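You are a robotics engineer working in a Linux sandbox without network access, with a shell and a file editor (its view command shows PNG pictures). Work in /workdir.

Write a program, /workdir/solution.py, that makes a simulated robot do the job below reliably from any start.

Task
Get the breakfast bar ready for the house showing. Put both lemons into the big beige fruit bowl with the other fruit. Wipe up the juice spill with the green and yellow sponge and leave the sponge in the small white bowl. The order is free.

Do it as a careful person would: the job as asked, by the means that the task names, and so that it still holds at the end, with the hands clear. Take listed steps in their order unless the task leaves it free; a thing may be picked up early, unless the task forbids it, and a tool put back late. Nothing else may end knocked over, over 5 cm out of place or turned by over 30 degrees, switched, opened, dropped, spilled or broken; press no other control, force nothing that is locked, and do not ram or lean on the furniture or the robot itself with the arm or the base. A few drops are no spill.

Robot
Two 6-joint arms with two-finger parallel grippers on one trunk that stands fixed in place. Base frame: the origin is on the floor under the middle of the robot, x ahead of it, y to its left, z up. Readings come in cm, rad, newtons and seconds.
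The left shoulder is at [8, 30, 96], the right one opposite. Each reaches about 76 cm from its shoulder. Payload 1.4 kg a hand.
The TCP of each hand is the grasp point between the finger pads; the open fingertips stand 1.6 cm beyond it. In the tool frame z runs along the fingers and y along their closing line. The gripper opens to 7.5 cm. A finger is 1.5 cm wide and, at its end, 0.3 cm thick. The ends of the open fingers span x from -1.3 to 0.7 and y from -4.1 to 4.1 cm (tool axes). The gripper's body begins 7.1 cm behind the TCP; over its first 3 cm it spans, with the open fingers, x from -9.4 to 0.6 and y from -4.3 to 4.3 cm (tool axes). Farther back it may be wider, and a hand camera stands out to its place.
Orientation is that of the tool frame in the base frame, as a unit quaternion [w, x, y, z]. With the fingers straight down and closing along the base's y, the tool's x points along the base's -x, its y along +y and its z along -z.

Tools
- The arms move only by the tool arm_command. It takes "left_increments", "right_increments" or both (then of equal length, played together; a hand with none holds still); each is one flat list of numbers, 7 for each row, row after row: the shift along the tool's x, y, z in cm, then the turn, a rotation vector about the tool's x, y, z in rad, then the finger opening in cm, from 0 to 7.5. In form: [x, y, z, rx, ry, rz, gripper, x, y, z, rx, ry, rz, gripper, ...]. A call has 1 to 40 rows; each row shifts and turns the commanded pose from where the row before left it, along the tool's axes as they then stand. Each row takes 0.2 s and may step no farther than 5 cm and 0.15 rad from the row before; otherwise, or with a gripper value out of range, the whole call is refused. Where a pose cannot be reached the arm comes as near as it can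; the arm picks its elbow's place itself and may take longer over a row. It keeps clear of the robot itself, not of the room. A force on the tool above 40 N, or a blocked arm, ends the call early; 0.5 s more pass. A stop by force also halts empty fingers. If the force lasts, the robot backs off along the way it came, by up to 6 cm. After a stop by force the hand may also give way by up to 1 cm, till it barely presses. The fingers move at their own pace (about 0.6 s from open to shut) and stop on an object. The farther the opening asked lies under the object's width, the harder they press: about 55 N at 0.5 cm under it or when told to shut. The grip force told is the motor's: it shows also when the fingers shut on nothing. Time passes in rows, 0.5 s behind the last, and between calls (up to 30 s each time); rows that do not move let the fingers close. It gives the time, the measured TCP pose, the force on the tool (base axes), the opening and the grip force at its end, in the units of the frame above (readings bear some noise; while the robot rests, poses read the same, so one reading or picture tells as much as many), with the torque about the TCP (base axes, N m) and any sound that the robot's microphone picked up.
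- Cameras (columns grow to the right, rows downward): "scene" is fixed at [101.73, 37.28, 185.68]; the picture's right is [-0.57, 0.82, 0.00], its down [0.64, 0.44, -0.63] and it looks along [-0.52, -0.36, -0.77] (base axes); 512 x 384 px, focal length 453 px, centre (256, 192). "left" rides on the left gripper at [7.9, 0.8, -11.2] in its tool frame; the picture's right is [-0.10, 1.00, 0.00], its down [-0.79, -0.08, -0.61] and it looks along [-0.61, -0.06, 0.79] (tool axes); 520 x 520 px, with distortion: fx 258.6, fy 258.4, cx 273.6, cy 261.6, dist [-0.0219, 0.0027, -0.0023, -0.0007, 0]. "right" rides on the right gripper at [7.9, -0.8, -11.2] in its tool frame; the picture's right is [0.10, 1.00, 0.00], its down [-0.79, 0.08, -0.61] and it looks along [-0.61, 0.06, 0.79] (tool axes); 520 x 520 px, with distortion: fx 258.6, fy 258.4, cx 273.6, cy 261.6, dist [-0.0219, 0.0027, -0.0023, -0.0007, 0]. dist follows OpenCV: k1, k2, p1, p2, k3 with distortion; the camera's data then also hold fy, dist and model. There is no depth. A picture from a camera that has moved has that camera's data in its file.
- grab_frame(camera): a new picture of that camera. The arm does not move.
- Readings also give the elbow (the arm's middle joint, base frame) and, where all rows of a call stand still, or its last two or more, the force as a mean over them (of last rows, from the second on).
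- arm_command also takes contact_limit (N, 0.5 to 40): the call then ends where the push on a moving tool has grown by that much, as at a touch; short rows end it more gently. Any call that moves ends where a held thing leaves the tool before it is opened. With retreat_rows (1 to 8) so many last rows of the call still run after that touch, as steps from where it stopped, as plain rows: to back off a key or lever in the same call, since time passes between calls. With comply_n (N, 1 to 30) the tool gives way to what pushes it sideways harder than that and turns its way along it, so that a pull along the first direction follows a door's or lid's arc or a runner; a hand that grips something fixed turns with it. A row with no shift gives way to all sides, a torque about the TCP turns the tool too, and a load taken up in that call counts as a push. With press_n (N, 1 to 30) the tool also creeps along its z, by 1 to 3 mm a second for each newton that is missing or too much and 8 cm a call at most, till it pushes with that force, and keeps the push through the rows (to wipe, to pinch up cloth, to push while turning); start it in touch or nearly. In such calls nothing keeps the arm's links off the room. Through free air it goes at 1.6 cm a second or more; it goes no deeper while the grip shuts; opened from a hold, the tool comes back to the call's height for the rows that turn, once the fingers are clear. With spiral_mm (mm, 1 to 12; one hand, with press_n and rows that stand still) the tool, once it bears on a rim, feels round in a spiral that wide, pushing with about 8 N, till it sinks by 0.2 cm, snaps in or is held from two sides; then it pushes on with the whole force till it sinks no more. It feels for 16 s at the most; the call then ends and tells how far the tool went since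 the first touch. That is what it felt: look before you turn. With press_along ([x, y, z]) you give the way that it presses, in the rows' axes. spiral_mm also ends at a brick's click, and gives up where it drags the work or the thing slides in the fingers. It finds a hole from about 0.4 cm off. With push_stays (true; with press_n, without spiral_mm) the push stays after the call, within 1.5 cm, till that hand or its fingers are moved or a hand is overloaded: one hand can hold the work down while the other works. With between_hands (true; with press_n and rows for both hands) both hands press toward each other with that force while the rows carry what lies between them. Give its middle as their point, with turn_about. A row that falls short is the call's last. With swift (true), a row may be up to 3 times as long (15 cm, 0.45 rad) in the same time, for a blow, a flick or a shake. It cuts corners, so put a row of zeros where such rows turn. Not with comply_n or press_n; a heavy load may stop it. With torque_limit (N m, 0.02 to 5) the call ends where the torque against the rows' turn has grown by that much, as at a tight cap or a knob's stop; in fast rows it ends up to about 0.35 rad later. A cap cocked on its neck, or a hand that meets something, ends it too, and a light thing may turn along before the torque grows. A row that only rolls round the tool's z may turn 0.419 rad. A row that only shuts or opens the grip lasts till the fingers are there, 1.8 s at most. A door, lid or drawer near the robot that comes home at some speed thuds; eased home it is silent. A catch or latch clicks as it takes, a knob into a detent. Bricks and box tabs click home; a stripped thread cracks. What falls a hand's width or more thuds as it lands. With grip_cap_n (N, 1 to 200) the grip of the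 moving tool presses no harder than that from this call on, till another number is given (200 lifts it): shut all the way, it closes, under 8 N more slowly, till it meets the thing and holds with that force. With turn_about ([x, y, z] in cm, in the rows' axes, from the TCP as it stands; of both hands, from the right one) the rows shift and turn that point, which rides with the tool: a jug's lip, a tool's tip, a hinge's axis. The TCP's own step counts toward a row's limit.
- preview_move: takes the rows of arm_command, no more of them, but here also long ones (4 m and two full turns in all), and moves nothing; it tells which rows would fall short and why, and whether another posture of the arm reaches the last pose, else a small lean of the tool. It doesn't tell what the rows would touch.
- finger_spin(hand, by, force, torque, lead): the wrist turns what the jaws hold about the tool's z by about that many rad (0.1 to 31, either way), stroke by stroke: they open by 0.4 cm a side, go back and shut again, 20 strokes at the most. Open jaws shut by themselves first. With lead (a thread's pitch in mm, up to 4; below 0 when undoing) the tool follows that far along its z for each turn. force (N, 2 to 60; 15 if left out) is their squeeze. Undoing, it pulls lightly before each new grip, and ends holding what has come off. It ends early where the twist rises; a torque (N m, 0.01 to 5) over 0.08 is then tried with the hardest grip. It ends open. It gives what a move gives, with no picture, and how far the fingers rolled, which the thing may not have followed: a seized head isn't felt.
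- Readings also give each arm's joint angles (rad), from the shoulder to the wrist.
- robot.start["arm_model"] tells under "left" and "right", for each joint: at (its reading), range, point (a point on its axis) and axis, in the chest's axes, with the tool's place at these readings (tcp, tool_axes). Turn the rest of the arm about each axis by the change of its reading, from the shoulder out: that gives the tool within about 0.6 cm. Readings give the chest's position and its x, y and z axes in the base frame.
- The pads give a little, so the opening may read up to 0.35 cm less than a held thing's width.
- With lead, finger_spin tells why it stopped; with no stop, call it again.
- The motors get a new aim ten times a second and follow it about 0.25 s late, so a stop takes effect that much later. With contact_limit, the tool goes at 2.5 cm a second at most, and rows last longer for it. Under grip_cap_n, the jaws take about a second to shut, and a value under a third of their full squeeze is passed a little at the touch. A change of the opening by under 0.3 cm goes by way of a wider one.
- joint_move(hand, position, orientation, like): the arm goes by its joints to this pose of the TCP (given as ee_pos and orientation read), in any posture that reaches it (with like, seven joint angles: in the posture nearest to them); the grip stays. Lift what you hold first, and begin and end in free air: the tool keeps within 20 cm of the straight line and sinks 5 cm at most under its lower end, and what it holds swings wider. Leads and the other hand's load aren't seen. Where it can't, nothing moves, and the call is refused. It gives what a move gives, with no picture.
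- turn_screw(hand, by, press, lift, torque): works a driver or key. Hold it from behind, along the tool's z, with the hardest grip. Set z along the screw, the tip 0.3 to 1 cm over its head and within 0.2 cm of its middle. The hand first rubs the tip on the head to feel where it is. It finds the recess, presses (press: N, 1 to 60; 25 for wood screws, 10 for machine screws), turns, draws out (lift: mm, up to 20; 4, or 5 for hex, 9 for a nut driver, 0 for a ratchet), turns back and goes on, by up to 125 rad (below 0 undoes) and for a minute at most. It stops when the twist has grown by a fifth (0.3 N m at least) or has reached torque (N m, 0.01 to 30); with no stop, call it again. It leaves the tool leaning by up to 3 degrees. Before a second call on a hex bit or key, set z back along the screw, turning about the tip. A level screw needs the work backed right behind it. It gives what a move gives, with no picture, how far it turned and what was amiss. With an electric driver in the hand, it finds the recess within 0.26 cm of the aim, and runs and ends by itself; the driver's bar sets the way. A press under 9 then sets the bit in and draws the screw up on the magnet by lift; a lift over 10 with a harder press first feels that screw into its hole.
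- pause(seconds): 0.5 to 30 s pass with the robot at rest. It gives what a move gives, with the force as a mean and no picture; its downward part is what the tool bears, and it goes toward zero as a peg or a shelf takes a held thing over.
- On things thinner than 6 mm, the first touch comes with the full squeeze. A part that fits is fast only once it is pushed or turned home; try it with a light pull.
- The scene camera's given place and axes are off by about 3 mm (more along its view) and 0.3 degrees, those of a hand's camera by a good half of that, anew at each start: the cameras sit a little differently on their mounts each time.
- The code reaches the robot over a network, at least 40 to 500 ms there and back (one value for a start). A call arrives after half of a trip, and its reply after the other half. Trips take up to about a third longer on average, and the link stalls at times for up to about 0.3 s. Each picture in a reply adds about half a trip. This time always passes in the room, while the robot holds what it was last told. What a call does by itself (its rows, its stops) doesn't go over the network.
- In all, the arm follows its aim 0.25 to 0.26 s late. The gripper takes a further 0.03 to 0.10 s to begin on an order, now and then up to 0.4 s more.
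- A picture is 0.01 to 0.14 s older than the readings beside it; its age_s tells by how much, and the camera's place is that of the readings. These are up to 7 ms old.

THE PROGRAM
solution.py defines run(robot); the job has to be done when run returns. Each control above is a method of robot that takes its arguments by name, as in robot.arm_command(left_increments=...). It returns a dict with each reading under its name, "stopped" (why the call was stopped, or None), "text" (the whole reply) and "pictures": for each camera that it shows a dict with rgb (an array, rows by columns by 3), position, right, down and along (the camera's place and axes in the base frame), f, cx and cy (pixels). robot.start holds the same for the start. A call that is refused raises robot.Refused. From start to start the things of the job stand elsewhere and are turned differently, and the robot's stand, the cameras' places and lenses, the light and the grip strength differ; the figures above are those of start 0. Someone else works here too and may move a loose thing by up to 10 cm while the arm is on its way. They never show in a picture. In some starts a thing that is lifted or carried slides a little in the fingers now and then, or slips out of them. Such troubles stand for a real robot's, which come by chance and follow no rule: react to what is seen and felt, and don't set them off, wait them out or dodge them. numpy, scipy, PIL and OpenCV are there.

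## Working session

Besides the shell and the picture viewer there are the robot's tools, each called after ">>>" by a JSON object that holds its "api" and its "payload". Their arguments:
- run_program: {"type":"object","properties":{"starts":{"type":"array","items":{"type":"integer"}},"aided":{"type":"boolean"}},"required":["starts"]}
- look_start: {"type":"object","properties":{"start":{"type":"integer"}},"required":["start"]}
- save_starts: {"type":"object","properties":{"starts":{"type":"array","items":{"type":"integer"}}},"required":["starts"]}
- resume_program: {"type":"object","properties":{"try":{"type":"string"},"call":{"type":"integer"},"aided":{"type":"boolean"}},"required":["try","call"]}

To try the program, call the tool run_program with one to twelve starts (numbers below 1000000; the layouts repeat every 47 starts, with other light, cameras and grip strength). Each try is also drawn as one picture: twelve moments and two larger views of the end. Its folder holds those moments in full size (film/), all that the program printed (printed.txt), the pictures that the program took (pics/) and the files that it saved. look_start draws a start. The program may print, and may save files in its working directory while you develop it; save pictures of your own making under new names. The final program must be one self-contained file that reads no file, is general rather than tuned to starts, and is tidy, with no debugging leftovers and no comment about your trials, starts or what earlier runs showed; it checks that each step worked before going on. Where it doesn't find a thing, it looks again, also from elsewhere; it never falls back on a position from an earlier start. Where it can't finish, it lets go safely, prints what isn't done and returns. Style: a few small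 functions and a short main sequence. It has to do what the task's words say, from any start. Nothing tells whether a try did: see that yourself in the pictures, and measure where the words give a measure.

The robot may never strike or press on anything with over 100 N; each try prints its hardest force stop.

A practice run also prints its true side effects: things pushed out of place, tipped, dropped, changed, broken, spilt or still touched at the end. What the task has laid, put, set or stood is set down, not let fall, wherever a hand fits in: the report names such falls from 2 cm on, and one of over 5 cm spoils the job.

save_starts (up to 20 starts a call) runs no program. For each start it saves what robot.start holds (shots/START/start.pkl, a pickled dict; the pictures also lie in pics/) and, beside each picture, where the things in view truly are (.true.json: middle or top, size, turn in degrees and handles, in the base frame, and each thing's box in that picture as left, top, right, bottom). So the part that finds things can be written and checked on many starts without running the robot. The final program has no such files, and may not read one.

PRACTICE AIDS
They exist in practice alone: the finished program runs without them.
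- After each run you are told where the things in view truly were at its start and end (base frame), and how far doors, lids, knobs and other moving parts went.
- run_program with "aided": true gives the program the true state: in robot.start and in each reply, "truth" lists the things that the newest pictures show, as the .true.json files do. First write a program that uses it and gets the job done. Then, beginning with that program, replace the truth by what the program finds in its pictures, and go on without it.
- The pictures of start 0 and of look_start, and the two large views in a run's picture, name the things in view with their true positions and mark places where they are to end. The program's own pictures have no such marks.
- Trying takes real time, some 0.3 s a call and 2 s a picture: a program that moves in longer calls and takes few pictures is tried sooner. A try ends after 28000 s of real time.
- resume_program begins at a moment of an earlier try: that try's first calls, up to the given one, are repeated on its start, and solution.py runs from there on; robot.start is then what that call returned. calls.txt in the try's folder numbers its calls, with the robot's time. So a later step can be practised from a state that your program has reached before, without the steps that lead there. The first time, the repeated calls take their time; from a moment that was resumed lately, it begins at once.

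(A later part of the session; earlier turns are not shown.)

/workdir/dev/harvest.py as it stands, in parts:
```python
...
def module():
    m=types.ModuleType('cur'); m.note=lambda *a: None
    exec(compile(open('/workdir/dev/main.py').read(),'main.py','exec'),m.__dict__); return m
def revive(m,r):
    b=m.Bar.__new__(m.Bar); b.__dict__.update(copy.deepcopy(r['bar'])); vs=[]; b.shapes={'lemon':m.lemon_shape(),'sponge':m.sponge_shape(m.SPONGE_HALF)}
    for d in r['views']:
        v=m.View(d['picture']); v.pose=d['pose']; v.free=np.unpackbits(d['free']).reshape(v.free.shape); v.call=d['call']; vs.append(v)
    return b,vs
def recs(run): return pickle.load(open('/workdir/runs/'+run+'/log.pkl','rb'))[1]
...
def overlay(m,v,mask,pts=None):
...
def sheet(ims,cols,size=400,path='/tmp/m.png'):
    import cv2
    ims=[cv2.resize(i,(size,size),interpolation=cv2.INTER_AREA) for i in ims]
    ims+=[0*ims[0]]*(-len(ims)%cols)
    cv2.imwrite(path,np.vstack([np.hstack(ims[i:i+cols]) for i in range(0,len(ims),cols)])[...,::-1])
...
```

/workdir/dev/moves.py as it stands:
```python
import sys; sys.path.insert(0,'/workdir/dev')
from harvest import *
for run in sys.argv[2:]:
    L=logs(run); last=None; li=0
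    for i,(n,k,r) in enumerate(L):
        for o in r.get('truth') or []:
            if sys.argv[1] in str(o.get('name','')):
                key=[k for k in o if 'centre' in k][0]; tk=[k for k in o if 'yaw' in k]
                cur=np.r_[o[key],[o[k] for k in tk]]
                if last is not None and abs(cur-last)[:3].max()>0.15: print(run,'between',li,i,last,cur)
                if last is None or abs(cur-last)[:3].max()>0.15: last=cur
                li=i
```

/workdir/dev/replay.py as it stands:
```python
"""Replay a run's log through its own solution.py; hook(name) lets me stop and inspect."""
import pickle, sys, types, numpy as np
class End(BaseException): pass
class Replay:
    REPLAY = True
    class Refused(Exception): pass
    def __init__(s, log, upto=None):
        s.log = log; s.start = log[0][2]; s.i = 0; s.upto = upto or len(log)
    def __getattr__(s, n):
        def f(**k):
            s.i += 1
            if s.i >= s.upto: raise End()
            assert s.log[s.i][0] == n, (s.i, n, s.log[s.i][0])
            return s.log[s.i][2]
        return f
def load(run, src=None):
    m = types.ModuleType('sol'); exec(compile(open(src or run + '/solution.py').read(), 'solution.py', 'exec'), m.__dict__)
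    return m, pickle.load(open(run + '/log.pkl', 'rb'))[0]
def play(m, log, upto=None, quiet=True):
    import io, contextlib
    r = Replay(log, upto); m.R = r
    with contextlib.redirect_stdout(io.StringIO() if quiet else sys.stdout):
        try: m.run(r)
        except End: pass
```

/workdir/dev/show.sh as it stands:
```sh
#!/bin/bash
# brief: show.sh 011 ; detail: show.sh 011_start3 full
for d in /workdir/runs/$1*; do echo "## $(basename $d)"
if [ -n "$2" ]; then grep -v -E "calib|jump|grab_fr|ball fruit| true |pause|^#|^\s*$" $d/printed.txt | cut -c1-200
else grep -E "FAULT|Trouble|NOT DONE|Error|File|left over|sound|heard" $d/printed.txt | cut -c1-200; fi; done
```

>>> {"api": "run_program", "payload": {"starts": [142,144,145,147,148,151,152,154,155,157], "aided": true}}

```text
start 142: the program ran to its end; ended at 552 s after 297 calls; force stops 0; side effects: none; picture: runs/021_start142/film.png
truly, at the start (base frame, cm): lemon middle [55.2, 33.7, 96.2], turned 63.0 degrees; fruit bowl middle [67.0, 1.0, 100.5], turned 90.0 degrees; lemon middle [64.5, 31.8, 95.8], turned 140.0 degrees; sponge middle [55.9, -25.3, 94.1]; cereal bowl middle [57.1, -43.1, 95.9], turned 53.0 degrees; side plate middle [61.0, 31.0, 93.5], turned 90.0 degrees; orange middle [62.8, 10.1, 101.6], turned -53.0 degrees; orange middle [59.2, -5.5, 101.8], turned 22.0 degrees; apple middle [59.3, 3.7, 100.0], turned -152.0 degrees; orange middle [65.9, 5.4, 97.7], turned 90.0 degrees; orange middle [63.5, -1.5, 97.5], turned 132.0 degrees
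truly, at the end (base frame, cm): lemon middle [56.8, 8.0, 104.7], turned 65.0 degrees; fruit bowl middle [67.0, 1.0, 100.5], turned 90.0 degrees; lemon middle [55.2, -0.3, 103.4], turned 92.0 degrees; sponge middle [57.1, -43.1, 96.5]; cereal bowl middle [57.1, -43.1, 95.9], turned 53.0 degrees; side plate middle [61.0, 31.0, 93.5], turned 90.0 degrees; orange middle [62.9, 10.1, 101.6], turned -52.0 degrees; orange middle [59.2, -5.6, 101.8], turned 21.0 degrees; apple middle [59.4, 3.8, 100.0], turned -152.0 degrees

start 144: the program ran to its end; ended at 430 s after 247 calls; force stops 0; side effects: lemon was dropped, not set down; lemon was let fall 8 cm into its place; picture: runs/021_start144/film.png
truly, at the start (base frame, cm): lemon middle [60.2, 33.7, 96.2], turned 63.0 degrees; fruit bowl middle [72.0, 1.0, 100.5], turned 90.0 degrees; lemon middle [69.5, 31.8, 95.8], turned 140.0 degrees; sponge middle [53.9, -23.4, 94.1]; cereal bowl middle [61.8, -46.7, 95.9], turned 113.0 degrees; orange middle [64.2, -5.5, 101.8], turned 22.0 degrees; orange middle [68.5, -1.5, 97.5], turned 132.0 degrees; side plate middle [66.0, 31.0, 93.5], turned 90.0 degrees; apple middle [72.9, -6.9, 99.6], turned -100.0 degrees; apple middle [64.3, 3.7, 100.0], turned -152.0 degrees
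truly, at the end (base frame, cm): lemon middle [61.7, 8.1, 103.8], turned 72.0 degrees; fruit bowl middle [72.0, 1.0, 100.5], turned 90.0 degrees; lemon middle [65.7, 13.1, 106.7], turned 79.0 degrees; sponge middle [61.9, -46.6, 96.5]; cereal bowl middle [61.8, -46.7, 95.9], turned 113.0 degrees; side plate middle [66.0, 31.0, 93.5], turned 90.0 degrees

start 145: the program ran to its end; ended at 585 s after 283 calls; force stops 0; side effects: none; picture: runs/021_start145/film.png
truly, at the start (base frame, cm): lemon middle [55.2, 38.7, 96.2], turned 63.0 degrees; fruit bowl middle [67.0, 6.0, 100.5], turned 90.0 degrees; lemon middle [64.5, 36.8, 95.8], turned 140.0 degrees; sponge middle [47.7, -19.1, 94.1]; cereal bowl middle [51.6, -38.4, 95.9], turned -15.0 degrees; side plate middle [61.0, 36.0, 93.5], turned 90.0 degrees; orange middle [59.2, -0.5, 101.8], turned 22.0 degrees
truly, at the end (base frame, cm): lemon middle [56.8, 13.1, 104.0], turned 90.0 degrees; fruit bowl middle [67.0, 6.0, 100.5], turned 90.0 degrees; lemon middle [63.3, 19.0, 106.3], turned 165.0 degrees; sponge middle [51.8, -38.2, 96.5]; cereal bowl middle [51.6, -38.4, 95.9], turned -15.0 degrees; side plate middle [61.0, 36.0, 93.5], turned 90.0 degrees; orange middle [62.9, 15.1, 101.6], turned -52.0 degrees; apple middle [59.4, 8.7, 100.0], turned -153.0 degrees

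start 147: the program ran to its end; ended at 655 s after 359 calls; force stops 0; side effects: lemon was dropped, not set down; lemon was let fall 10 cm into its place; picture: runs/021_start147/film.png
truly, at the start (base frame, cm): lemon middle [55.2, 43.7, 96.2], turned 63.0 degrees; fruit bowl middle [67.0, 11.0, 100.5], turned 90.0 degrees; lemon middle [64.5, 41.8, 95.8], turned 140.0 degrees; sponge middle [50.2, -23.1, 94.1]; cereal bowl middle [58.9, -42.7, 95.9], turned -134.0 degrees; side plate middle [61.0, 41.0, 93.5], turned 90.0 degrees
truly, at the end (base frame, cm): lemon middle [56.7, 18.6, 104.2], turned 52.0 degrees; fruit bowl middle [67.0, 11.0, 100.5], turned 90.0 degrees; lemon middle [55.3, 9.4, 102.9], turned 125.0 degrees; sponge middle [58.4, -38.8, 97.8]; cereal bowl middle [58.5, -41.4, 95.9], turned -136.0 degrees; side plate middle [61.0, 41.0, 93.5], turned 90.0 degrees; orange middle [63.1, 20.2, 101.6], turned -51.0 degrees; apple middle [59.5, 13.8, 100.0], turned -154.0 degrees; orange middle [66.0, 15.4, 97.7], turned 89.0 degrees; orange middle [59.3, 4.4, 101.8], turned 24.0 degrees

start 148: the program ran to its end; ended at 553 s after 311 calls; force stops 0; side effects: lemon was let fall 2 cm into its place; picture: runs/021_start148/film.png
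truly, at the start (base frame, cm): lemon middle [55.2, 38.7, 96.2], turned 63.0 degrees; fruit bowl middle [67.0, 6.0, 100.5], turned 90.0 degrees; lemon middle [64.5, 36.8, 95.8], turned 140.0 degrees; sponge middle [53.7, -19.4, 94.1]; cereal bowl middle [53.5, -34.0, 95.9], turned 97.0 degrees; side plate middle [61.0, 36.0, 93.5], turned 90.0 degrees; orange middle [59.2, -0.5, 101.8], turned 22.0 degrees
truly, at the end (base frame, cm): lemon middle [56.7, 13.5, 104.2], turned 54.0 degrees; fruit bowl middle [67.0, 6.0, 100.5], turned 90.0 degrees; lemon middle [55.0, 4.6, 102.9], turned 132.0 degrees; sponge middle [53.9, -33.7, 96.6]; cereal bowl middle [53.4, -34.0, 95.9], turned 98.0 degrees; side plate middle [61.0, 36.0, 93.5], turned 90.0 degrees; orange middle [63.0, 15.2, 101.6], turned -50.0 degrees; apple middle [59.5, 8.8, 100.0], turned -152.0 degrees

start 151: the program ran to its end; ended at 572 s after 272 calls; force stops 0; side effects: none; picture: runs/021_start151/film.png
truly, at the start (base frame, cm): lemon middle [45.2, 53.7, 96.2], turned 63.0 degrees; fruit bowl middle [57.0, 21.0, 100.5], turned 90.0 degrees; lemon middle [54.5, 51.8, 95.8], turned 140.0 degrees; sponge middle [45.2, -6.9, 94.1]; cereal bowl middle [53.8, -30.0, 95.9], turned 133.0 degrees; side plate middle [51.0, 51.0, 93.5], turned 90.0 degrees; orange middle [52.8, 30.1, 101.6], turned -53.0 degrees; apple middle [49.3, 23.7, 100.0], turned -152.0 degrees; orange middle [55.9, 25.4, 97.7], turned 90.0 degrees
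truly, at the end (base frame, cm): lemon middle [46.7, 28.4, 104.1], turned -69.0 degrees; fruit bowl middle [57.0, 21.0, 100.5], turned 90.0 degrees; lemon middle [56.9, 21.0, 102.4], turned 56.0 degrees; sponge middle [54.3, -30.2, 96.6]; cereal bowl middle [53.8, -30.0, 95.9], turned 133.0 degrees; apple middle [49.4, 23.8, 100.0], turned -153.0 degrees; orange middle [52.9, 30.2, 101.6], turned -52.0 degrees; orange middle [49.2, 14.5, 101.8], turned 22.0 degrees; orange middle [56.0, 25.4, 97.7], turned 90.0 degrees; side plate middle [51.0, 51.0, 93.5], turned 90.0 degrees; orange middle [53.5, 18.5, 97.5], turned 132.0 degrees; apple middle [63.0, 26.3, 99.4], turned -50.0 degrees; orange middle [60.8, 19.4, 97.6], turned 168.0 degrees; apple middle [57.9, 13.1, 99.6], turned -100.0 degrees

start 152: the program ran to its end; ended at 536 s after 277 calls; force stops 0; side effects: none; picture: runs/021_start152/film.png
truly, at the start (base frame, cm): lemon middle [55.2, 28.7, 96.2], turned 63.0 degrees; fruit bowl middle [67.0, -4.0, 100.5], turned 90.0 degrees; lemon middle [64.5, 26.8, 95.8], turned 140.0 degrees; sponge middle [51.4, -32.9, 94.1]; cereal bowl middle [56.0, -54.3, 95.9], turned -5.0 degrees; side plate middle [61.0, 26.0, 93.5], turned 90.0 degrees; orange middle [59.2, -10.5, 101.8], turned 22.0 degrees; apple middle [59.3, -1.3, 100.0], turned -152.0 degrees; orange middle [62.8, 5.1, 101.6], turned -53.0 degrees; apple middle [67.9, -11.9, 99.6], turned -100.0 degrees
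truly, at the end (base frame, cm): lemon middle [55.7, -5.2, 102.4], turned -72.0 degrees; fruit bowl middle [67.1, -3.9, 100.5], turned 92.0 degrees; lemon middle [70.4, 6.5, 101.9], turned 146.0 degrees; sponge middle [56.3, -54.4, 96.6]; cereal bowl middle [56.0, -54.3, 95.9], turned -5.0 degrees; side plate middle [61.0, 26.0, 93.5], turned 90.0 degrees; orange middle [59.6, -10.6, 101.5], turned 21.0 degrees

start 154: the program ran to its end; ended at 492 s after 268 calls; force stops 0; side effects: none; picture: runs/021_start154/film.png
truly, at the start (base frame, cm): lemon middle [45.2, 33.7, 96.2], turned 63.0 degrees; fruit bowl middle [57.0, 1.0, 100.5], turned 90.0 degrees; lemon middle [54.5, 31.8, 95.8], turned 140.0 degrees; sponge middle [41.1, -24.3, 94.1]; cereal bowl middle [58.8, -41.8, 95.9], turned 88.0 degrees; side plate middle [51.0, 31.0, 93.5], turned 90.0 degrees; orange middle [52.8, 10.1, 101.6], turned -53.0 degrees
truly, at the end (base frame, cm): lemon middle [46.9, 8.2, 103.9], turned 85.0 degrees; fruit bowl middle [57.0, 1.0, 100.5], turned 90.0 degrees; lemon middle [51.8, 13.8, 106.5], turned 88.0 degrees; sponge middle [62.9, -45.6, 96.6]; cereal bowl middle [62.2, -45.4, 95.9], turned 64.0 degrees; side plate middle [51.0, 31.0, 93.5], turned 90.0 degrees; orange middle [53.0, 10.1, 101.6], turned -52.0 degrees; orange middle [49.1, -5.5, 101.7], turned 21.0 degrees; apple middle [49.4, 3.8, 100.0], turned -154.0 degrees; apple middle [57.9, -7.0, 99.6], turned -100.0 degrees; orange middle [56.0, 5.4, 97.7], turned 89.0 degrees; orange middle [53.4, -1.5, 97.5], turned 131.0 degrees

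start 155: the program ran to its end; ended at 1295 s after 579 calls; force stops 0; side effects: sponge was dropped, not set down; lemon was dropped, not set down; lemon was let fall 5 cm into its place; picture: runs/021_start155/film.png
truly, at the start (base frame, cm): lemon middle [55.2, 33.7, 96.2], turned 63.0 degrees; fruit bowl middle [67.0, 1.0, 100.5], turned 90.0 degrees; lemon middle [64.5, 31.8, 95.8], turned 140.0 degrees; sponge middle [53.9, -24.8, 94.1]; cereal bowl middle [51.9, -38.6, 95.9], turned -12.0 degrees; side plate middle [61.0, 31.0, 93.5], turned 90.0 degrees; orange middle [59.2, -5.5, 101.8], turned 22.0 degrees; orange middle [62.8, 10.1, 101.6], turned -53.0 degrees; apple middle [59.3, 3.7, 100.0], turned -152.0 degrees; orange middle [65.9, 5.4, 97.7], turned 90.0 degrees; orange middle [63.5, -1.5, 97.5], turned 132.0 degrees
truly, at the end (base frame, cm): lemon middle [56.6, 8.2, 104.0], turned 59.0 degrees; fruit bowl middle [67.0, 1.0, 100.5], turned 90.0 degrees; lemon middle [60.1, 12.7, 106.5], turned 35.0 degrees; sponge middle [64.1, -33.2, 94.1]; cereal bowl middle [50.7, -39.1, 95.9], turned -23.0 degrees; side plate middle [61.0, 31.0, 93.5], turned 90.0 degrees; orange middle [63.0, 10.2, 101.6], turned -51.0 degrees; orange middle [59.2, -5.5, 101.8], turned 21.0 degrees

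start 157: the program ran to its end; ended at 590 s after 269 calls; force stops 0; side effects: none; picture: runs/021_start157/film.png
truly, at the start (base frame, cm): lemon middle [45.2, 43.7, 96.2], turned 63.0 degrees; fruit bowl middle [57.0, 11.0, 100.5], turned 90.0 degrees; lemon middle [54.5, 41.8, 95.8], turned 140.0 degrees; sponge middle [37.1, -19.7, 94.1]; cereal bowl middle [55.4, -36.6, 95.9], turned 82.0 degrees; side plate middle [51.0, 41.0, 93.5], turned 90.0 degrees; orange middle [52.8, 20.1, 101.6], turned -53.0 degrees; apple middle [49.3, 13.7, 100.0], turned -152.0 degrees
truly, at the end (base frame, cm): lemon middle [46.4, 18.3, 104.4], turned 101.0 degrees; fruit bowl middle [57.0, 11.0, 100.5], turned 90.0 degrees; lemon middle [57.0, 11.1, 102.4], turned 35.0 degrees; sponge middle [55.4, -36.7, 96.5]; cereal bowl middle [55.4, -36.6, 95.9], turned 82.0 degrees; side plate middle [51.0, 41.0, 93.5], turned 90.0 degrees; orange middle [52.9, 20.1, 101.6], turned -52.0 degrees; apple middle [49.3, 13.8, 100.0], turned -152.0 degrees; orange middle [56.0, 15.4, 97.7], turned 90.0 degrees; orange middle [49.1, 4.5, 101.8], turned 22.0 degrees; orange middle [53.5, 8.5, 97.5], turned 131.0 degrees; apple middle [63.0, 16.3, 99.4], turned -51.0 degrees; orange middle [60.8, 9.4, 97.6], turned 166.0 degrees; apple middle [57.9, 3.1, 99.6], turned -100.0 degrees
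```

```bash
cd /workdir && dev/show.sh 021 | cut -c1-150 | grep -v "^#[0-9]"; python dev/moves.py cereal 021_start154 021_start147 021_start155;  python dev/moves.py "fruit bowl" 021_start152
```

```text
## 021_start142
FAULTS [('lemon', 'take', 1, 0.8), ('sponge', 'approach', 1, 0.6)]
FAULT now ['lemon', 'take'] [ 53.2   33.35 100.48]
Trouble: the lemon slipped out of the fingers
FAULT now ['sponge', 'approach'] [ 59.95 -29.47 105.32]
Trouble: the sponge slipped out of the fingers
    left over 0 21 6
    left over 0 9 0
## 021_start144
FAULTS [('lemon', 'set_down', 1, 0.5), ('sponge', 'look_at', 2, 0.7)]
FAULT now ['lemon', 'set_down'] [ 60.14   8.   111.71]
Trouble: the lemon slipped out of the fingers
FAULT now ['sponge', 'look_at'] [ 58.43 -33.6  108.17]
Trouble: the sponge slipped out of the fingers
    left over 0 0 0
## 021_start145
FAULTS [('lemon', 'take', 3, 0.7), ('sponge', 'look_at', 3, 0.8)]
FAULT now ['lemon', 'take'] [ 52.99  39.15 102.96]
Trouble: the lemon slipped out of the fingers
    left over 0 0 0
FAULT now ['sponge', 'look_at'] [ 49.8  -32.75 111.62]
Trouble: the sponge slipped out of the fingers
## 021_start147
FAULTS [('lemon', 'approach', 2, 0.95), ('sponge', 'approach', 2, 0.8)]
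FAULT now ['lemon', 'approach'] [ 51.97  10.43 112.  ]
Trouble: the lemon slipped out of the fingers
    left over 0 0 0
FAULT now ['sponge', 'approach'] [ 55.   -39.12 107.29]
Trouble: the sponge slipped out of the fingers
Trouble: the sponge slipped out of the fingers
Trouble: there is no way to grip the sponge
Trouble: there is no way to grip the sponge
Trouble: there is no way to grip the sponge
Trouble: there is no way to grip the sponge
Trouble: there is no way to grip the sponge
Trouble: there is no way to grip the sponge
Trouble: there is no way to grip the sponge
Trouble: there is no way to grip the sponge
Trouble: there is no way to grip the sponge
Trouble: there is no way to grip the sponge
NOT DONE: sponge in the small bowl
## 021_start148
FAULTS [('lemon', 'take', 1, 0.8), ('sponge', 'approach', 1, 0.6)]
FAULT now ['lemon', 'take'] [ 51.74  38.74 100.37]
Trouble: the lemon slipped out of the fingers
FAULT now ['sponge', 'approach'] [ 59.19 -22.87 106.19]
Trouble: the sponge slipped out of the fingers
    left over 0 129 129
    left over 0 0 0
## 021_start151
FAULTS [('lemon', 'approach', 1, 0.2), ('sponge', 'wipe', 3, 0.5)]
FAULT now ['lemon', 'approach'] [ 44.49  49.81 108.43]
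Trouble: the lemon slipped out of the fingers
FAULT now ['sponge', 'wipe'] [57.03 -6.36 94.46]
Trouble: a pose was out of reach
Trouble: a pose was out of reach
Trouble: a pose was out of reach
Trouble: a pose was out of reach
Trouble: a pose was out of reach
    left over 0 195 195
    left over 0 0 0
## 021_start152
FAULTS [('lemon', 'take', 3, 0.7), ('sponge', 'look_at', 3, 0.8)]
FAULT now ['lemon', 'take'] [ 52.84  29.62 103.71]
Trouble: the lemon slipped out of the fingers
    left over 0 0 0
FAULT now ['sponge', 'look_at'] [ 49.64 -36.66 113.02]
Trouble: the sponge slipped out of the fingers
## 021_start154
FAULTS [('lemon', 'approach', 1, 0.2), ('sponge', 'wipe', 3, 0.5)]
FAULT now ['lemon', 'approach'] [ 45.07  28.58 109.46]
Trouble: the lemon slipped out of the fingers
FAULT now ['sponge', 'wipe'] [ 57.64 -28.99  94.43]
    left over 0 423 423
    left over 0 0 0
## 021_start155
FAULTS [('lemon', 'set_down', 1, 0.5), ('sponge', 'look_at', 2, 0.7)]
Trouble: a pose was out of reach
FAULT now ['lemon', 'set_down'] [ 54.1    7.8  109.56]
Trouble: the lemon slipped out of the fingers
FAULT now ['sponge', 'look_at'] [ 60.43 -33.82 108.68]
Trouble: the sponge slipped out of the fingers
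    left over 58 19 0
Trouble: there is no way to grip the sponge
    left over 53 19 0
Trouble: there is no way to grip the sponge
    left over 53 18 0
Trouble: there is no way to grip the sponge
    left over 53 11 0
Trouble: there is no way to grip the sponge
    left over 53 11 0
Trouble: there is no way to grip the sponge
    left over 53 13 0
Trouble: there is no way to grip the sponge
    left over 53 13 0
Trouble: there is no way to grip the sponge
    left over 53 21 0
Trouble: there is no way to grip the sponge
    left over 53 13 0
Trouble: there is no way to grip the sponge
    left over 53 21 0
Trouble: there is no way to grip the sponge
Trouble: there is no way to grip the sponge
Trouble: there is no way to grip the sponge
Trouble: there is no way to grip the sponge
Trouble: there is no way to grip the sponge
Trouble: there is no way to grip the sponge
Trouble: there is no way to grip the sponge
Trouble: there is no way to grip the sponge
Trouble: there is no way to grip the sponge
Trouble: there is no way to grip the sponge
Trouble: there is no way to grip the sponge
Trouble: there is no way to grip the sponge
Trouble: there is no way to grip the sponge
NOT DONE: spill wiped up
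NOT DONE: sponge in the small bowl
## 021_start157
FAULTS [('lemon', 'take', 3, 0.7), ('sponge', 'look_at', 3, 0.8)]
FAULT now ['lemon', 'take'] [ 42.29  45.61 103.37]
Trouble: the lemon slipped out of the fingers
    left over 0 0 0
FAULT now ['sponge', 'look_at'] [ 45.82 -25.58 115.86]
Trouble: the sponge slipped out of the fingers
021_start154 between 206 207 [ 58.8 -41.8  95.9  88. ] [ 59.2 -42.   95.9  81. ]
021_start154 between 209 210 [ 59.2 -42.   95.9  81. ] [ 62.2 -45.4  95.9  64. ]
021_start147 between 211 212 [  58.9  -42.7   95.9 -134. ] [  58.7  -41.4   95.9 -131. ]
021_start147 between 213 214 [  58.7  -41.4   95.9 -131. ] [  58.5  -41.4   95.9 -136. ]
021_start155 between 14 15 [ 51.9 -38.6  95.9 -12. ] [ 50.7 -39.1  95.9 -23. ]
```

```bash
cd /workdir && head -60 runs/021_start155/printed.txt | cut -c1-420; echo; grep -n -B4 "Trouble: a pose" runs/021_start151/printed.txt | cut -c1-420
```

```text
    ===== get_ready
    dish fruit bowl [65.8  1.2 92.5] 0.94 1
#1 preview_move every row is in reach
FAULTS [('lemon', 'set_down', 1, 0.5), ('sponge', 'look_at', 2, 0.7)]
#2 r n=7 t=2.3 [30.13, -29.98, 103.02] F[0.0, -1.4, -2.3] o=7.5 g=0.0 
    q [ 0.   -0.01  1.62  1.44  0.    0.  ] true [ 30.11 -29.97 103.  ] lag [-0.19  0.05 -0.5 ]
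#3 preview_move every row is in reach
#4 l n=6 t=4.3 [30.17, 29.97, 103.08] F[-2.1, 0.0, -2.7] o=7.5 g=0.0 
    q [ 0.   -0.01  1.62  1.44 -0.    0.  ] true [ 30.13  30.02 103.08] lag [-0.15 -0.03 -0.42]
#5 grab_frame {'camera': 'scene'}
    dish fruit bowl [65.8  1.2 92.5] 1.21 2
    look [ 57.8 -28.8  92.5] side [-0.57  0.35  0.74] -0.74
#6 r n=9 t=7.6 [48.34, -22.49, 112.52] F[0.4, -1.9, 0.8] o=7.5 g=0.0 
    q [ 0.12  0.35  0.9   1.33 -0.05 -0.92] true [ 48.34 -22.44 112.55] lag [-0.15 -0.34  0.7 ]
#7 pause t=8.7 o=7.5 g=0.1 o=7.5 g=0.0
#8 grab_frame {'camera': 'right'}
    calib 34 1.18 2.04
    calib 51 0.55 2.06
    jump [-1.05  0.46  1.61] [-0.1 -0.5 -0.3 -4.1  0.4 -4.9] [-2.7 -0.   0.1  0.  -0.  -0. ] [-0.   -0.01 -0.01 -0.01  0.01 -0.02]
    look [ 57.8 -28.8  92.5] side [-0.63 -0.34  0.69] -0.69
#9 r n=12 t=13.1 [48.67, -36.31, 110.24] F[2.4, 0.9, 2.3] o=7.5 g=0.1 
    q [-0.1   0.42  0.85  1.37  0.05  0.74] true [ 47.32 -36.09 111.46] lag [0.2  0.29 0.67]
#10 pause t=14.2 o=7.5 g=0.0 o=7.5 g=0.0
#11 grab_frame {'camera': 'right'}
    calib 64 0.44 0.9
    calib 65 0.47 0.88
    jump [-0.11  0.13 -0.03] [-0.2 -0.6 -0.3 -3.9  0.6 -4.8] [-2.7  0.1  0.  -0.   0.  -0. ] [ 0.05  0.    0.01  0.05  0.1  -0.02]
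    look [ 57.8 -28.8  92.5] side [-0.24 -0.84  0.48] -0.48
#12 r n=9 t=18.8 [56.96, -45.73, 105.72] F[-1.4, 0.6, -0.3] o=7.5 g=0.1 
    q [-0.48  0.89  0.37  1.51  0.86  1.73] true [ 55.09 -46.03 106.93] lag [-0.28  0.01 -1.1 ]
#13 pause t=19.9 o=7.5 g=0.0 o=7.5 g=0.0
#14 grab_frame {'camera': 'right'}
    calib 79 0.43 1.65
    calib 84 0.4 1.71
    jump [-0.12 -0.3  -0.46] [-0.   0.2 -0.4 -4.7  0.5 -5. ] [-3.4 -0.1  0.2 -0.1  0.1 -0.1] [-0.01  0.03  0.03  0.16 -0.02 -0.05]
#15 r n=16 t=25.4 [30.83, -36.62, 112.92] F[-1.1, 0.6, -5.8] o=7.5 g=0.0 
    q [-0.27 -0.26  1.49  1.33  0.02  0.03] true [ 29.39 -36.66 114.15] lag [-0.25 -0.24 -0.7 ]
    look [57.8 31.2 92.5] side [-0.57  0.35  0.74] -0.74
#16 l n=9 t=28.2 [48.39, 37.76, 112.59] F[5.4, 0.9, 5.7] o=7.5 g=0.1 
    q [ 0.12  0.35  0.89  1.34 -0.05 -0.92] true [ 48.39  37.83 112.56] lag [-0.1  -0.07  0.71]
#17 pause t=29.3 o=7.5 g=0.1 o=7.5 g=0.0
#18 grab_frame {'camera': 'left'}
    calib 77 0.56 1.42
    calib 74 0.57 1.42
    jump [-1.22  0.44  1.1 ] [ 0.1 -0.3 -0.2 -3.5  0.  -0. ] [-2.5  0.2 -0.   0.  -0.  -0. ] [ 0.   -0.01 -0.   -0.01  0.   -0.  ]
    look [57.8 31.2 92.5] side [-0.63 -0.34  0.69] -0.69
#19 l n=12 t=34.0 [48.32, 23.71, 110.24] F[1.9, 1.2, 2.6] o=7.5 g=0.1 
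    q [-0.11  0.41  0.86  1.37  0.06  0.66] true [ 47.18  23.91 111.18] lag [0.07 0.3  0.4 ]
#20 pause t=35.1 o=7.5 g=0.1 o=7.5 g=0.0
#21 grab_frame {'camera': 'left'}
    calib 36 0.61 0.82
    calib 38 0.6 0.84
    jump [-0.04  0.16  0.06] [-0.  -0.5 -0.2 -3.5  0.1  0.2] [-2.5  0.4 -0.1 -0.   0.  -0. ] [ 0.05 -0.02 -0.01 -0.02  0.1   0.02]
    look [57.8 31.2 92.5] side [-0.26  0.03  0.97] -0.43
#22 l n=14 t=40.3 [54.59, 35.08, 111.9] F[7.1, 2.3, 5.2] o=7.5 g=0.0  left hand out of reach, approached as far as the arm can: row 14 (row 14: joint 4 at its end (1 is at the shoulder); short by 0.4 cm and 0.052 rad)
Trouble: a pose was out of reach
    
    ===== get_ready
    dish fruit bowl [65.8  1.2 92.5] 1.14 1
#23 grab_frame {'camera': 'scene'}

499-#195 pause t=417.2 o=7.49 g=0.1 o=4.17 g=8.7
500-FAULT now ['sponge', 'wipe'] [57.03 -6.36 94.46]
501-#196 r n=1 t=418.2 [57.69, -6.36, 94.68] F[-0.4, 0.2, 0.7] o=4.17 g=8.7 
502-#197 r n=40 t=421.1 [64.32, -5.19, 95.2] F[-4.4, -0.8, 1.7] o=4.17 g=8.3  right hand out of reach, approached as far as the arm can: row 10 (row 10: the arm is stretched; short by 1.2 cm and 0.0 rad)
503:Trouble: a pose was out of reach
--
510-#200 r n=3 t=426.4 [61.17, -6.85, 94.37] F[9.1, 4.3, 5.8] o=4.17 g=9.1 
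511-    q [0.32 1.05 0.48 0.97 0.34 0.29] true [60.55 -6.83 94.24] lag [0.69 0.38 1.7 ]
512-    look [56.49 -4.94 92.5 ] side [-0.53 -0.44  0.72] -0.69
513-#201 r n=8 t=428.4 [58.49, -7.62, 94.66] F[-5.3, -1.6, 1.3] o=4.17 g=8.1  right hand out of reach, approached as far as the arm can: row 2 (row 2: the arm can't take that pose from this posture; short by 1.3 cm and 0.017 rad)
514:Trouble: a pose was out of reach
--
521-#204 r n=3 t=433.6 [55.6, -9.16, 94.49] F[6.9, 4.2, 9.4] o=4.17 g=9.0 
522-    q [0.32 0.99 0.53 1.22 0.35 0.31] true [54.9  -9.12 94.41] lag [1.15 0.65 1.3 ]
523-    look [56.49 -4.94 92.5 ] side [-0.53 -0.44  0.72] -0.69
524-#205 r n=14 t=435.5 [54.25, -9.64, 94.71] F[0.0, 1.4, 4.6] o=4.17 g=7.8  right hand out of reach, approached as far as the arm can: row 2 (row 2: joint 4 at its end (1 is at the shoulder); short by 2.9 cm and 0.07 rad)
525:Trouble: a pose was out of reach
--
527-    ===== wipe_up_spill
528-#206 r n=5 t=436.8 [53.82, -9.86, 94.69] F[7.7, 4.8, 7.0] o=4.17 g=8.3  right hand out of reach, approached as far as the arm can: row 2 (row 2: joint 4 at its end (1 is at the shoulder); short by 0.6 cm and 0.035 rad)
529-    look [56.49 -4.94 92.5 ] side [-0.53 -0.44  0.72] -0.69
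530-#207 r n=14 t=439.1 [50.72, -10.99, 94.89] F[-9.1, -2.0, -1.3] o=4.17 g=8.2  right hand out of reach, approached as far as the arm can: row 2 (row 2: joint 4 at its end (1 is at the shoulder); short by 2.8 cm and 0.07 rad)
531:Trouble: a pose was out of reach
--
535-    q [0.3  0.98 0.52 1.46 0.37 0.3 ] true [ 49.89 -11.38  94.75] lag [0.19 0.73 0.69]
536-#209 r n=1 t=441.4 [50.61, -11.25, 94.87] F[-3.0, 1.9, 4.3] o=4.17 g=7.3  right hand out of reach, approached as far as the arm can: row 1 (row 1: joint 4 at its end (1 is at the shoulder); short by 0.7 cm and 0.035 rad)
537-    look [56.49 -4.94 92.5 ] side [-0.53 -0.44  0.72] -0.69
538-#210 r n=12 t=444.1 [52.22, -11.2, 102.64] F[2.0, 1.2, -1.5] o=4.17 g=7.5  right hand out of reach, approached as far as the arm can: row 5 (row 5: joint 4 at its end (1 is at the shoulder); short by 1.0 cm and 0.017 rad)
539:Trouble: a pose was out of reach
```

```bash
cd /workdir && grep -v -E "calib|jump|grab_fr|pause|^\s*$" runs/021_start152/printed.txt | awk '/hollows/{p=1} /=====/{p=0} p' | cut -c1-190 | grep -v dish; python - <<'E'
import sys; sys.path.insert(0,'/workdir/dev')
from harvest import *
m=module(); ims=[]
for r in [r for r in recs('021_start147') if r['fn']=='find_sponge'][2:5:2]:
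    b,vs=revive(m,r); print(r['result'],[o for o in r['bar']['truth'] if o['name']=='sponge'])
    ims+=[overlay(m,v,'sponge') for v in vs]
for r in [r for r in recs('021_start152') if r['fn']=='find_fruit'][-1:]:
    b,vs=revive(m,r); ims+=[overlay(m,v,'lemon') for v in vs]
sheet(ims,3,440)
E
```

```text
    hollows [[-9.5, 7.0, 10.5], [-12.2, -2.5, 11.4], [3.2, 10.0, 8.5], [0.2, -1.0, 10.4], [-3.2, -12.0, 11.5], [10.2, -1.0, 8.3], [7.8, -7.5, 9.0]]
    plan 4.74 6.99 [ 54.78  -5.16 105.55] y [ 0.68  0.6  -0.42] z [ 0.47 -0.8  -0.38] gap 0.13
#101 l n=16 t=201.0 [51.92, -0.38, 113.79] F[-4.1, 1.0, -3.3] o=5.46 g=27.1 
    q [-0.41  0.48  0.97  0.63 -0.54  0.21] true [ 51.28  -0.09 114.83] lag [-0.65  0.28  0.99]
    fit lemon [ 51.29  -0.25 114.96] [ 0.67 -0.74  0.04] 108 [0.11 0.18 0.38] [ 0.03 -0.14 -0.33  0.   -0.04 -0.03]
#105 l n=9 t=205.8 [54.97, -4.24, 106.73] F[-0.2, 0.8, 0.7] o=5.46 g=26.9 
    q [-0.45  0.63  1.04  0.41 -0.53  0.23] true [ 54.39  -3.96 107.82] lag [0.32 0.01 0.2 ]
#106 l n=1 t=206.8 [54.89, -4.38, 106.39] F[7.7, -1.4, 1.9] o=5.46 g=28.0 
    q [-0.46  0.63  1.05  0.4  -0.53  0.24] true [ 54.28  -4.09 107.47] lag [ 0.15 -0.13 -0.19]
#107 l n=1 t=207.7 [54.84, -4.37, 105.96] F[11.8, -4.8, 3.5] o=5.46 g=27.0 
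    q [-0.46  0.63  1.07  0.38 -0.53  0.24] true [ 54.23  -4.08 107.04] lag [ 0.12 -0.09 -0.56]
#108 l n=4 t=209.2 [55.15, -5.32, 105.25] F[1.5, 0.3, 1.2] o=5.46 g=27.4 
    q [-0.47  0.65  1.08  0.34 -0.51  0.25] true [ 54.57  -5.01 106.33] lag [-0.21  0.15  0.78]
#110 l n=1 t=210.8 [55.4, -5.29, 105.37] F[-0.4, 0.0, -1.2] o=6.66 g=1.0 
#112 l n=7 t=214.5 [53.69, -2.67, 109.33] F[0.0, -1.1, -2.5] o=6.66 g=0.0 
    q [-0.44  0.56  1.06  0.47 -0.55  0.24] true [ 53.02  -2.44 110.32] lag [ 0.24 -0.63 -1.04]
#113 l n=1 t=215.8 [53.4, -2.2, 110.27] F[5.6, -1.3, 0.7] o=6.66 g=0.2 
    q [-0.43  0.55  1.03  0.51 -0.56  0.23] true [ 52.73  -1.93 111.25] lag [-0.1   0.01  0.1 ]
#114 l n=1 t=216.7 [53.44, -2.16, 110.26] F[0.0, -0.1, -2.3] o=7.5 g=0.0 
    hollows [[-6.8, 1.8, 5.8], [3.2, 10.0, 8.5], [0.0, -1.0, 10.3], [-3.2, -12.2, 11.7], [10.0, -1.2, 8.1]]
    plan 11.86 15.23 [ 71.42   7.11 103.53] y [-0.18  0.82 -0.54] z [ 0.96  0.03 -0.28] gap -0.06
#147 l n=18 t=276.1 [67.86, 7.2, 110.21] F[6.6, -2.8, 3.2] o=5.25 g=25.9 
    q [-0.43  0.74  0.87  0.28  0.47  0.73] true [ 67.05   7.47 111.49] lag [-0.16  0.5   2.37]
    fit lemon [ 66.86   6.86 112.86] [0.89 0.36 0.27] 130 [0.54 0.81 1.07] [-0.01 -1.28  0.42  0.    0.06 -0.01]
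#151 l n=7 t=280.5 [70.22, 6.16, 105.03] F[-8.4, 2.9, 0.0] o=5.25 g=25.9 
    q [-0.41  0.87  0.8   0.25  0.41  0.73] true [ 69.46   6.42 106.19] lag [-0.46 -0.64  0.66]
#152 l n=1 t=281.4 [70.5, 6.31, 104.83] F[-3.3, 0.3, 2.5] o=5.25 g=26.4 
    q [-0.41  0.88  0.79  0.25  0.41  0.73] true [ 69.76   6.7  106.03] lag [-0.07 -0.24  0.38]
#153 l n=1 t=282.2 [70.52, 6.41, 104.78] F[-5.4, 2.7, 2.9] o=5.25 g=26.0 
    q [-0.41  0.88  0.8   0.24  0.41  0.73] true [ 69.78   6.79 106.04] lag [-0.11 -0.2   0.41]
#154 l n=7 t=284.4 [71.77, 6.37, 103.7] F[-1.6, 0.2, 6.7] o=5.25 g=26.5 
    q [-0.4   0.95  0.72  0.24  0.4   0.73] true [ 70.99   6.71 104.92] lag [-0.43 -0.4   1.4 ]
#156 l n=1 t=286.0 [71.77, 5.84, 103.81] F[-7.9, 0.8, 4.9] o=6.43 g=0.1 
#158 l n=6 t=289.5 [69.59, 6.29, 105.33] F[10.0, -5.3, 1.0] o=6.43 g=0.1 
    q [-0.42  0.82  0.9   0.19  0.44  0.76] true [ 68.81   6.61 106.53] lag [ 1.59 -0.36 -2.59]
#159 l n=3 t=290.8 [68.79, 7.27, 106.57] F[6.9, -4.1, -2.4] o=6.45 g=0.0 
    q [-0.42  0.79  0.88  0.26  0.49  0.77] true [ 68.06   7.63 107.79] lag [ 0.51  0.74 -0.81]
#160 l n=2 t=292.0 [68.53, 7.37, 107.68] F[13.9, -7.1, -1.4] o=6.45 g=0.0 
    q [-0.42  0.79  0.84  0.31  0.48  0.75] true [ 67.78   7.77 108.86] lag [0.4  0.67 0.  ]
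#161 l n=1 t=293.1 [68.47, 7.27, 107.86] F[3.9, -2.4, -3.3] o=7.46 g=0.0 
[array([[ -0.99,  -0.09,  -0.12,  58.52],
       [  0.15,  -0.77,  -0.62, -45.4 ],
       [ -0.04,  -0.63,   0.78,  97.81],
       [  0.  ,   0.  ,   0.  ,   1.  ]])] [{'name': 'sponge', 'centre': [58.9, -45.8, 97.9], 'corners': [[55.1, -49.2, 100.3], [61.1, -50.1, 100.7], [62.6, -42.4, 95.6], [56.7, -41.6, 95.2]], 'top_z': 102.5}]
[array([[  0.34,  -0.94,  -0.08,  58.01],
       [  0.68,   0.3 ,  -0.67, -38.41],
       [  0.65,   0.18,   0.74,  97.59],
       [  0.  ,   0.  ,   0.  ,   1.  ]])] [{'name': 'sponge', 'centre': [58.4, -38.8, 97.8], 'corners': [[54.0, -41.8, 96.2], [59.6, -43.7, 95.3], [62.8, -35.9, 99.4], [57.2, -34.0, 100.2]], 'top_z': 102.2}]
```

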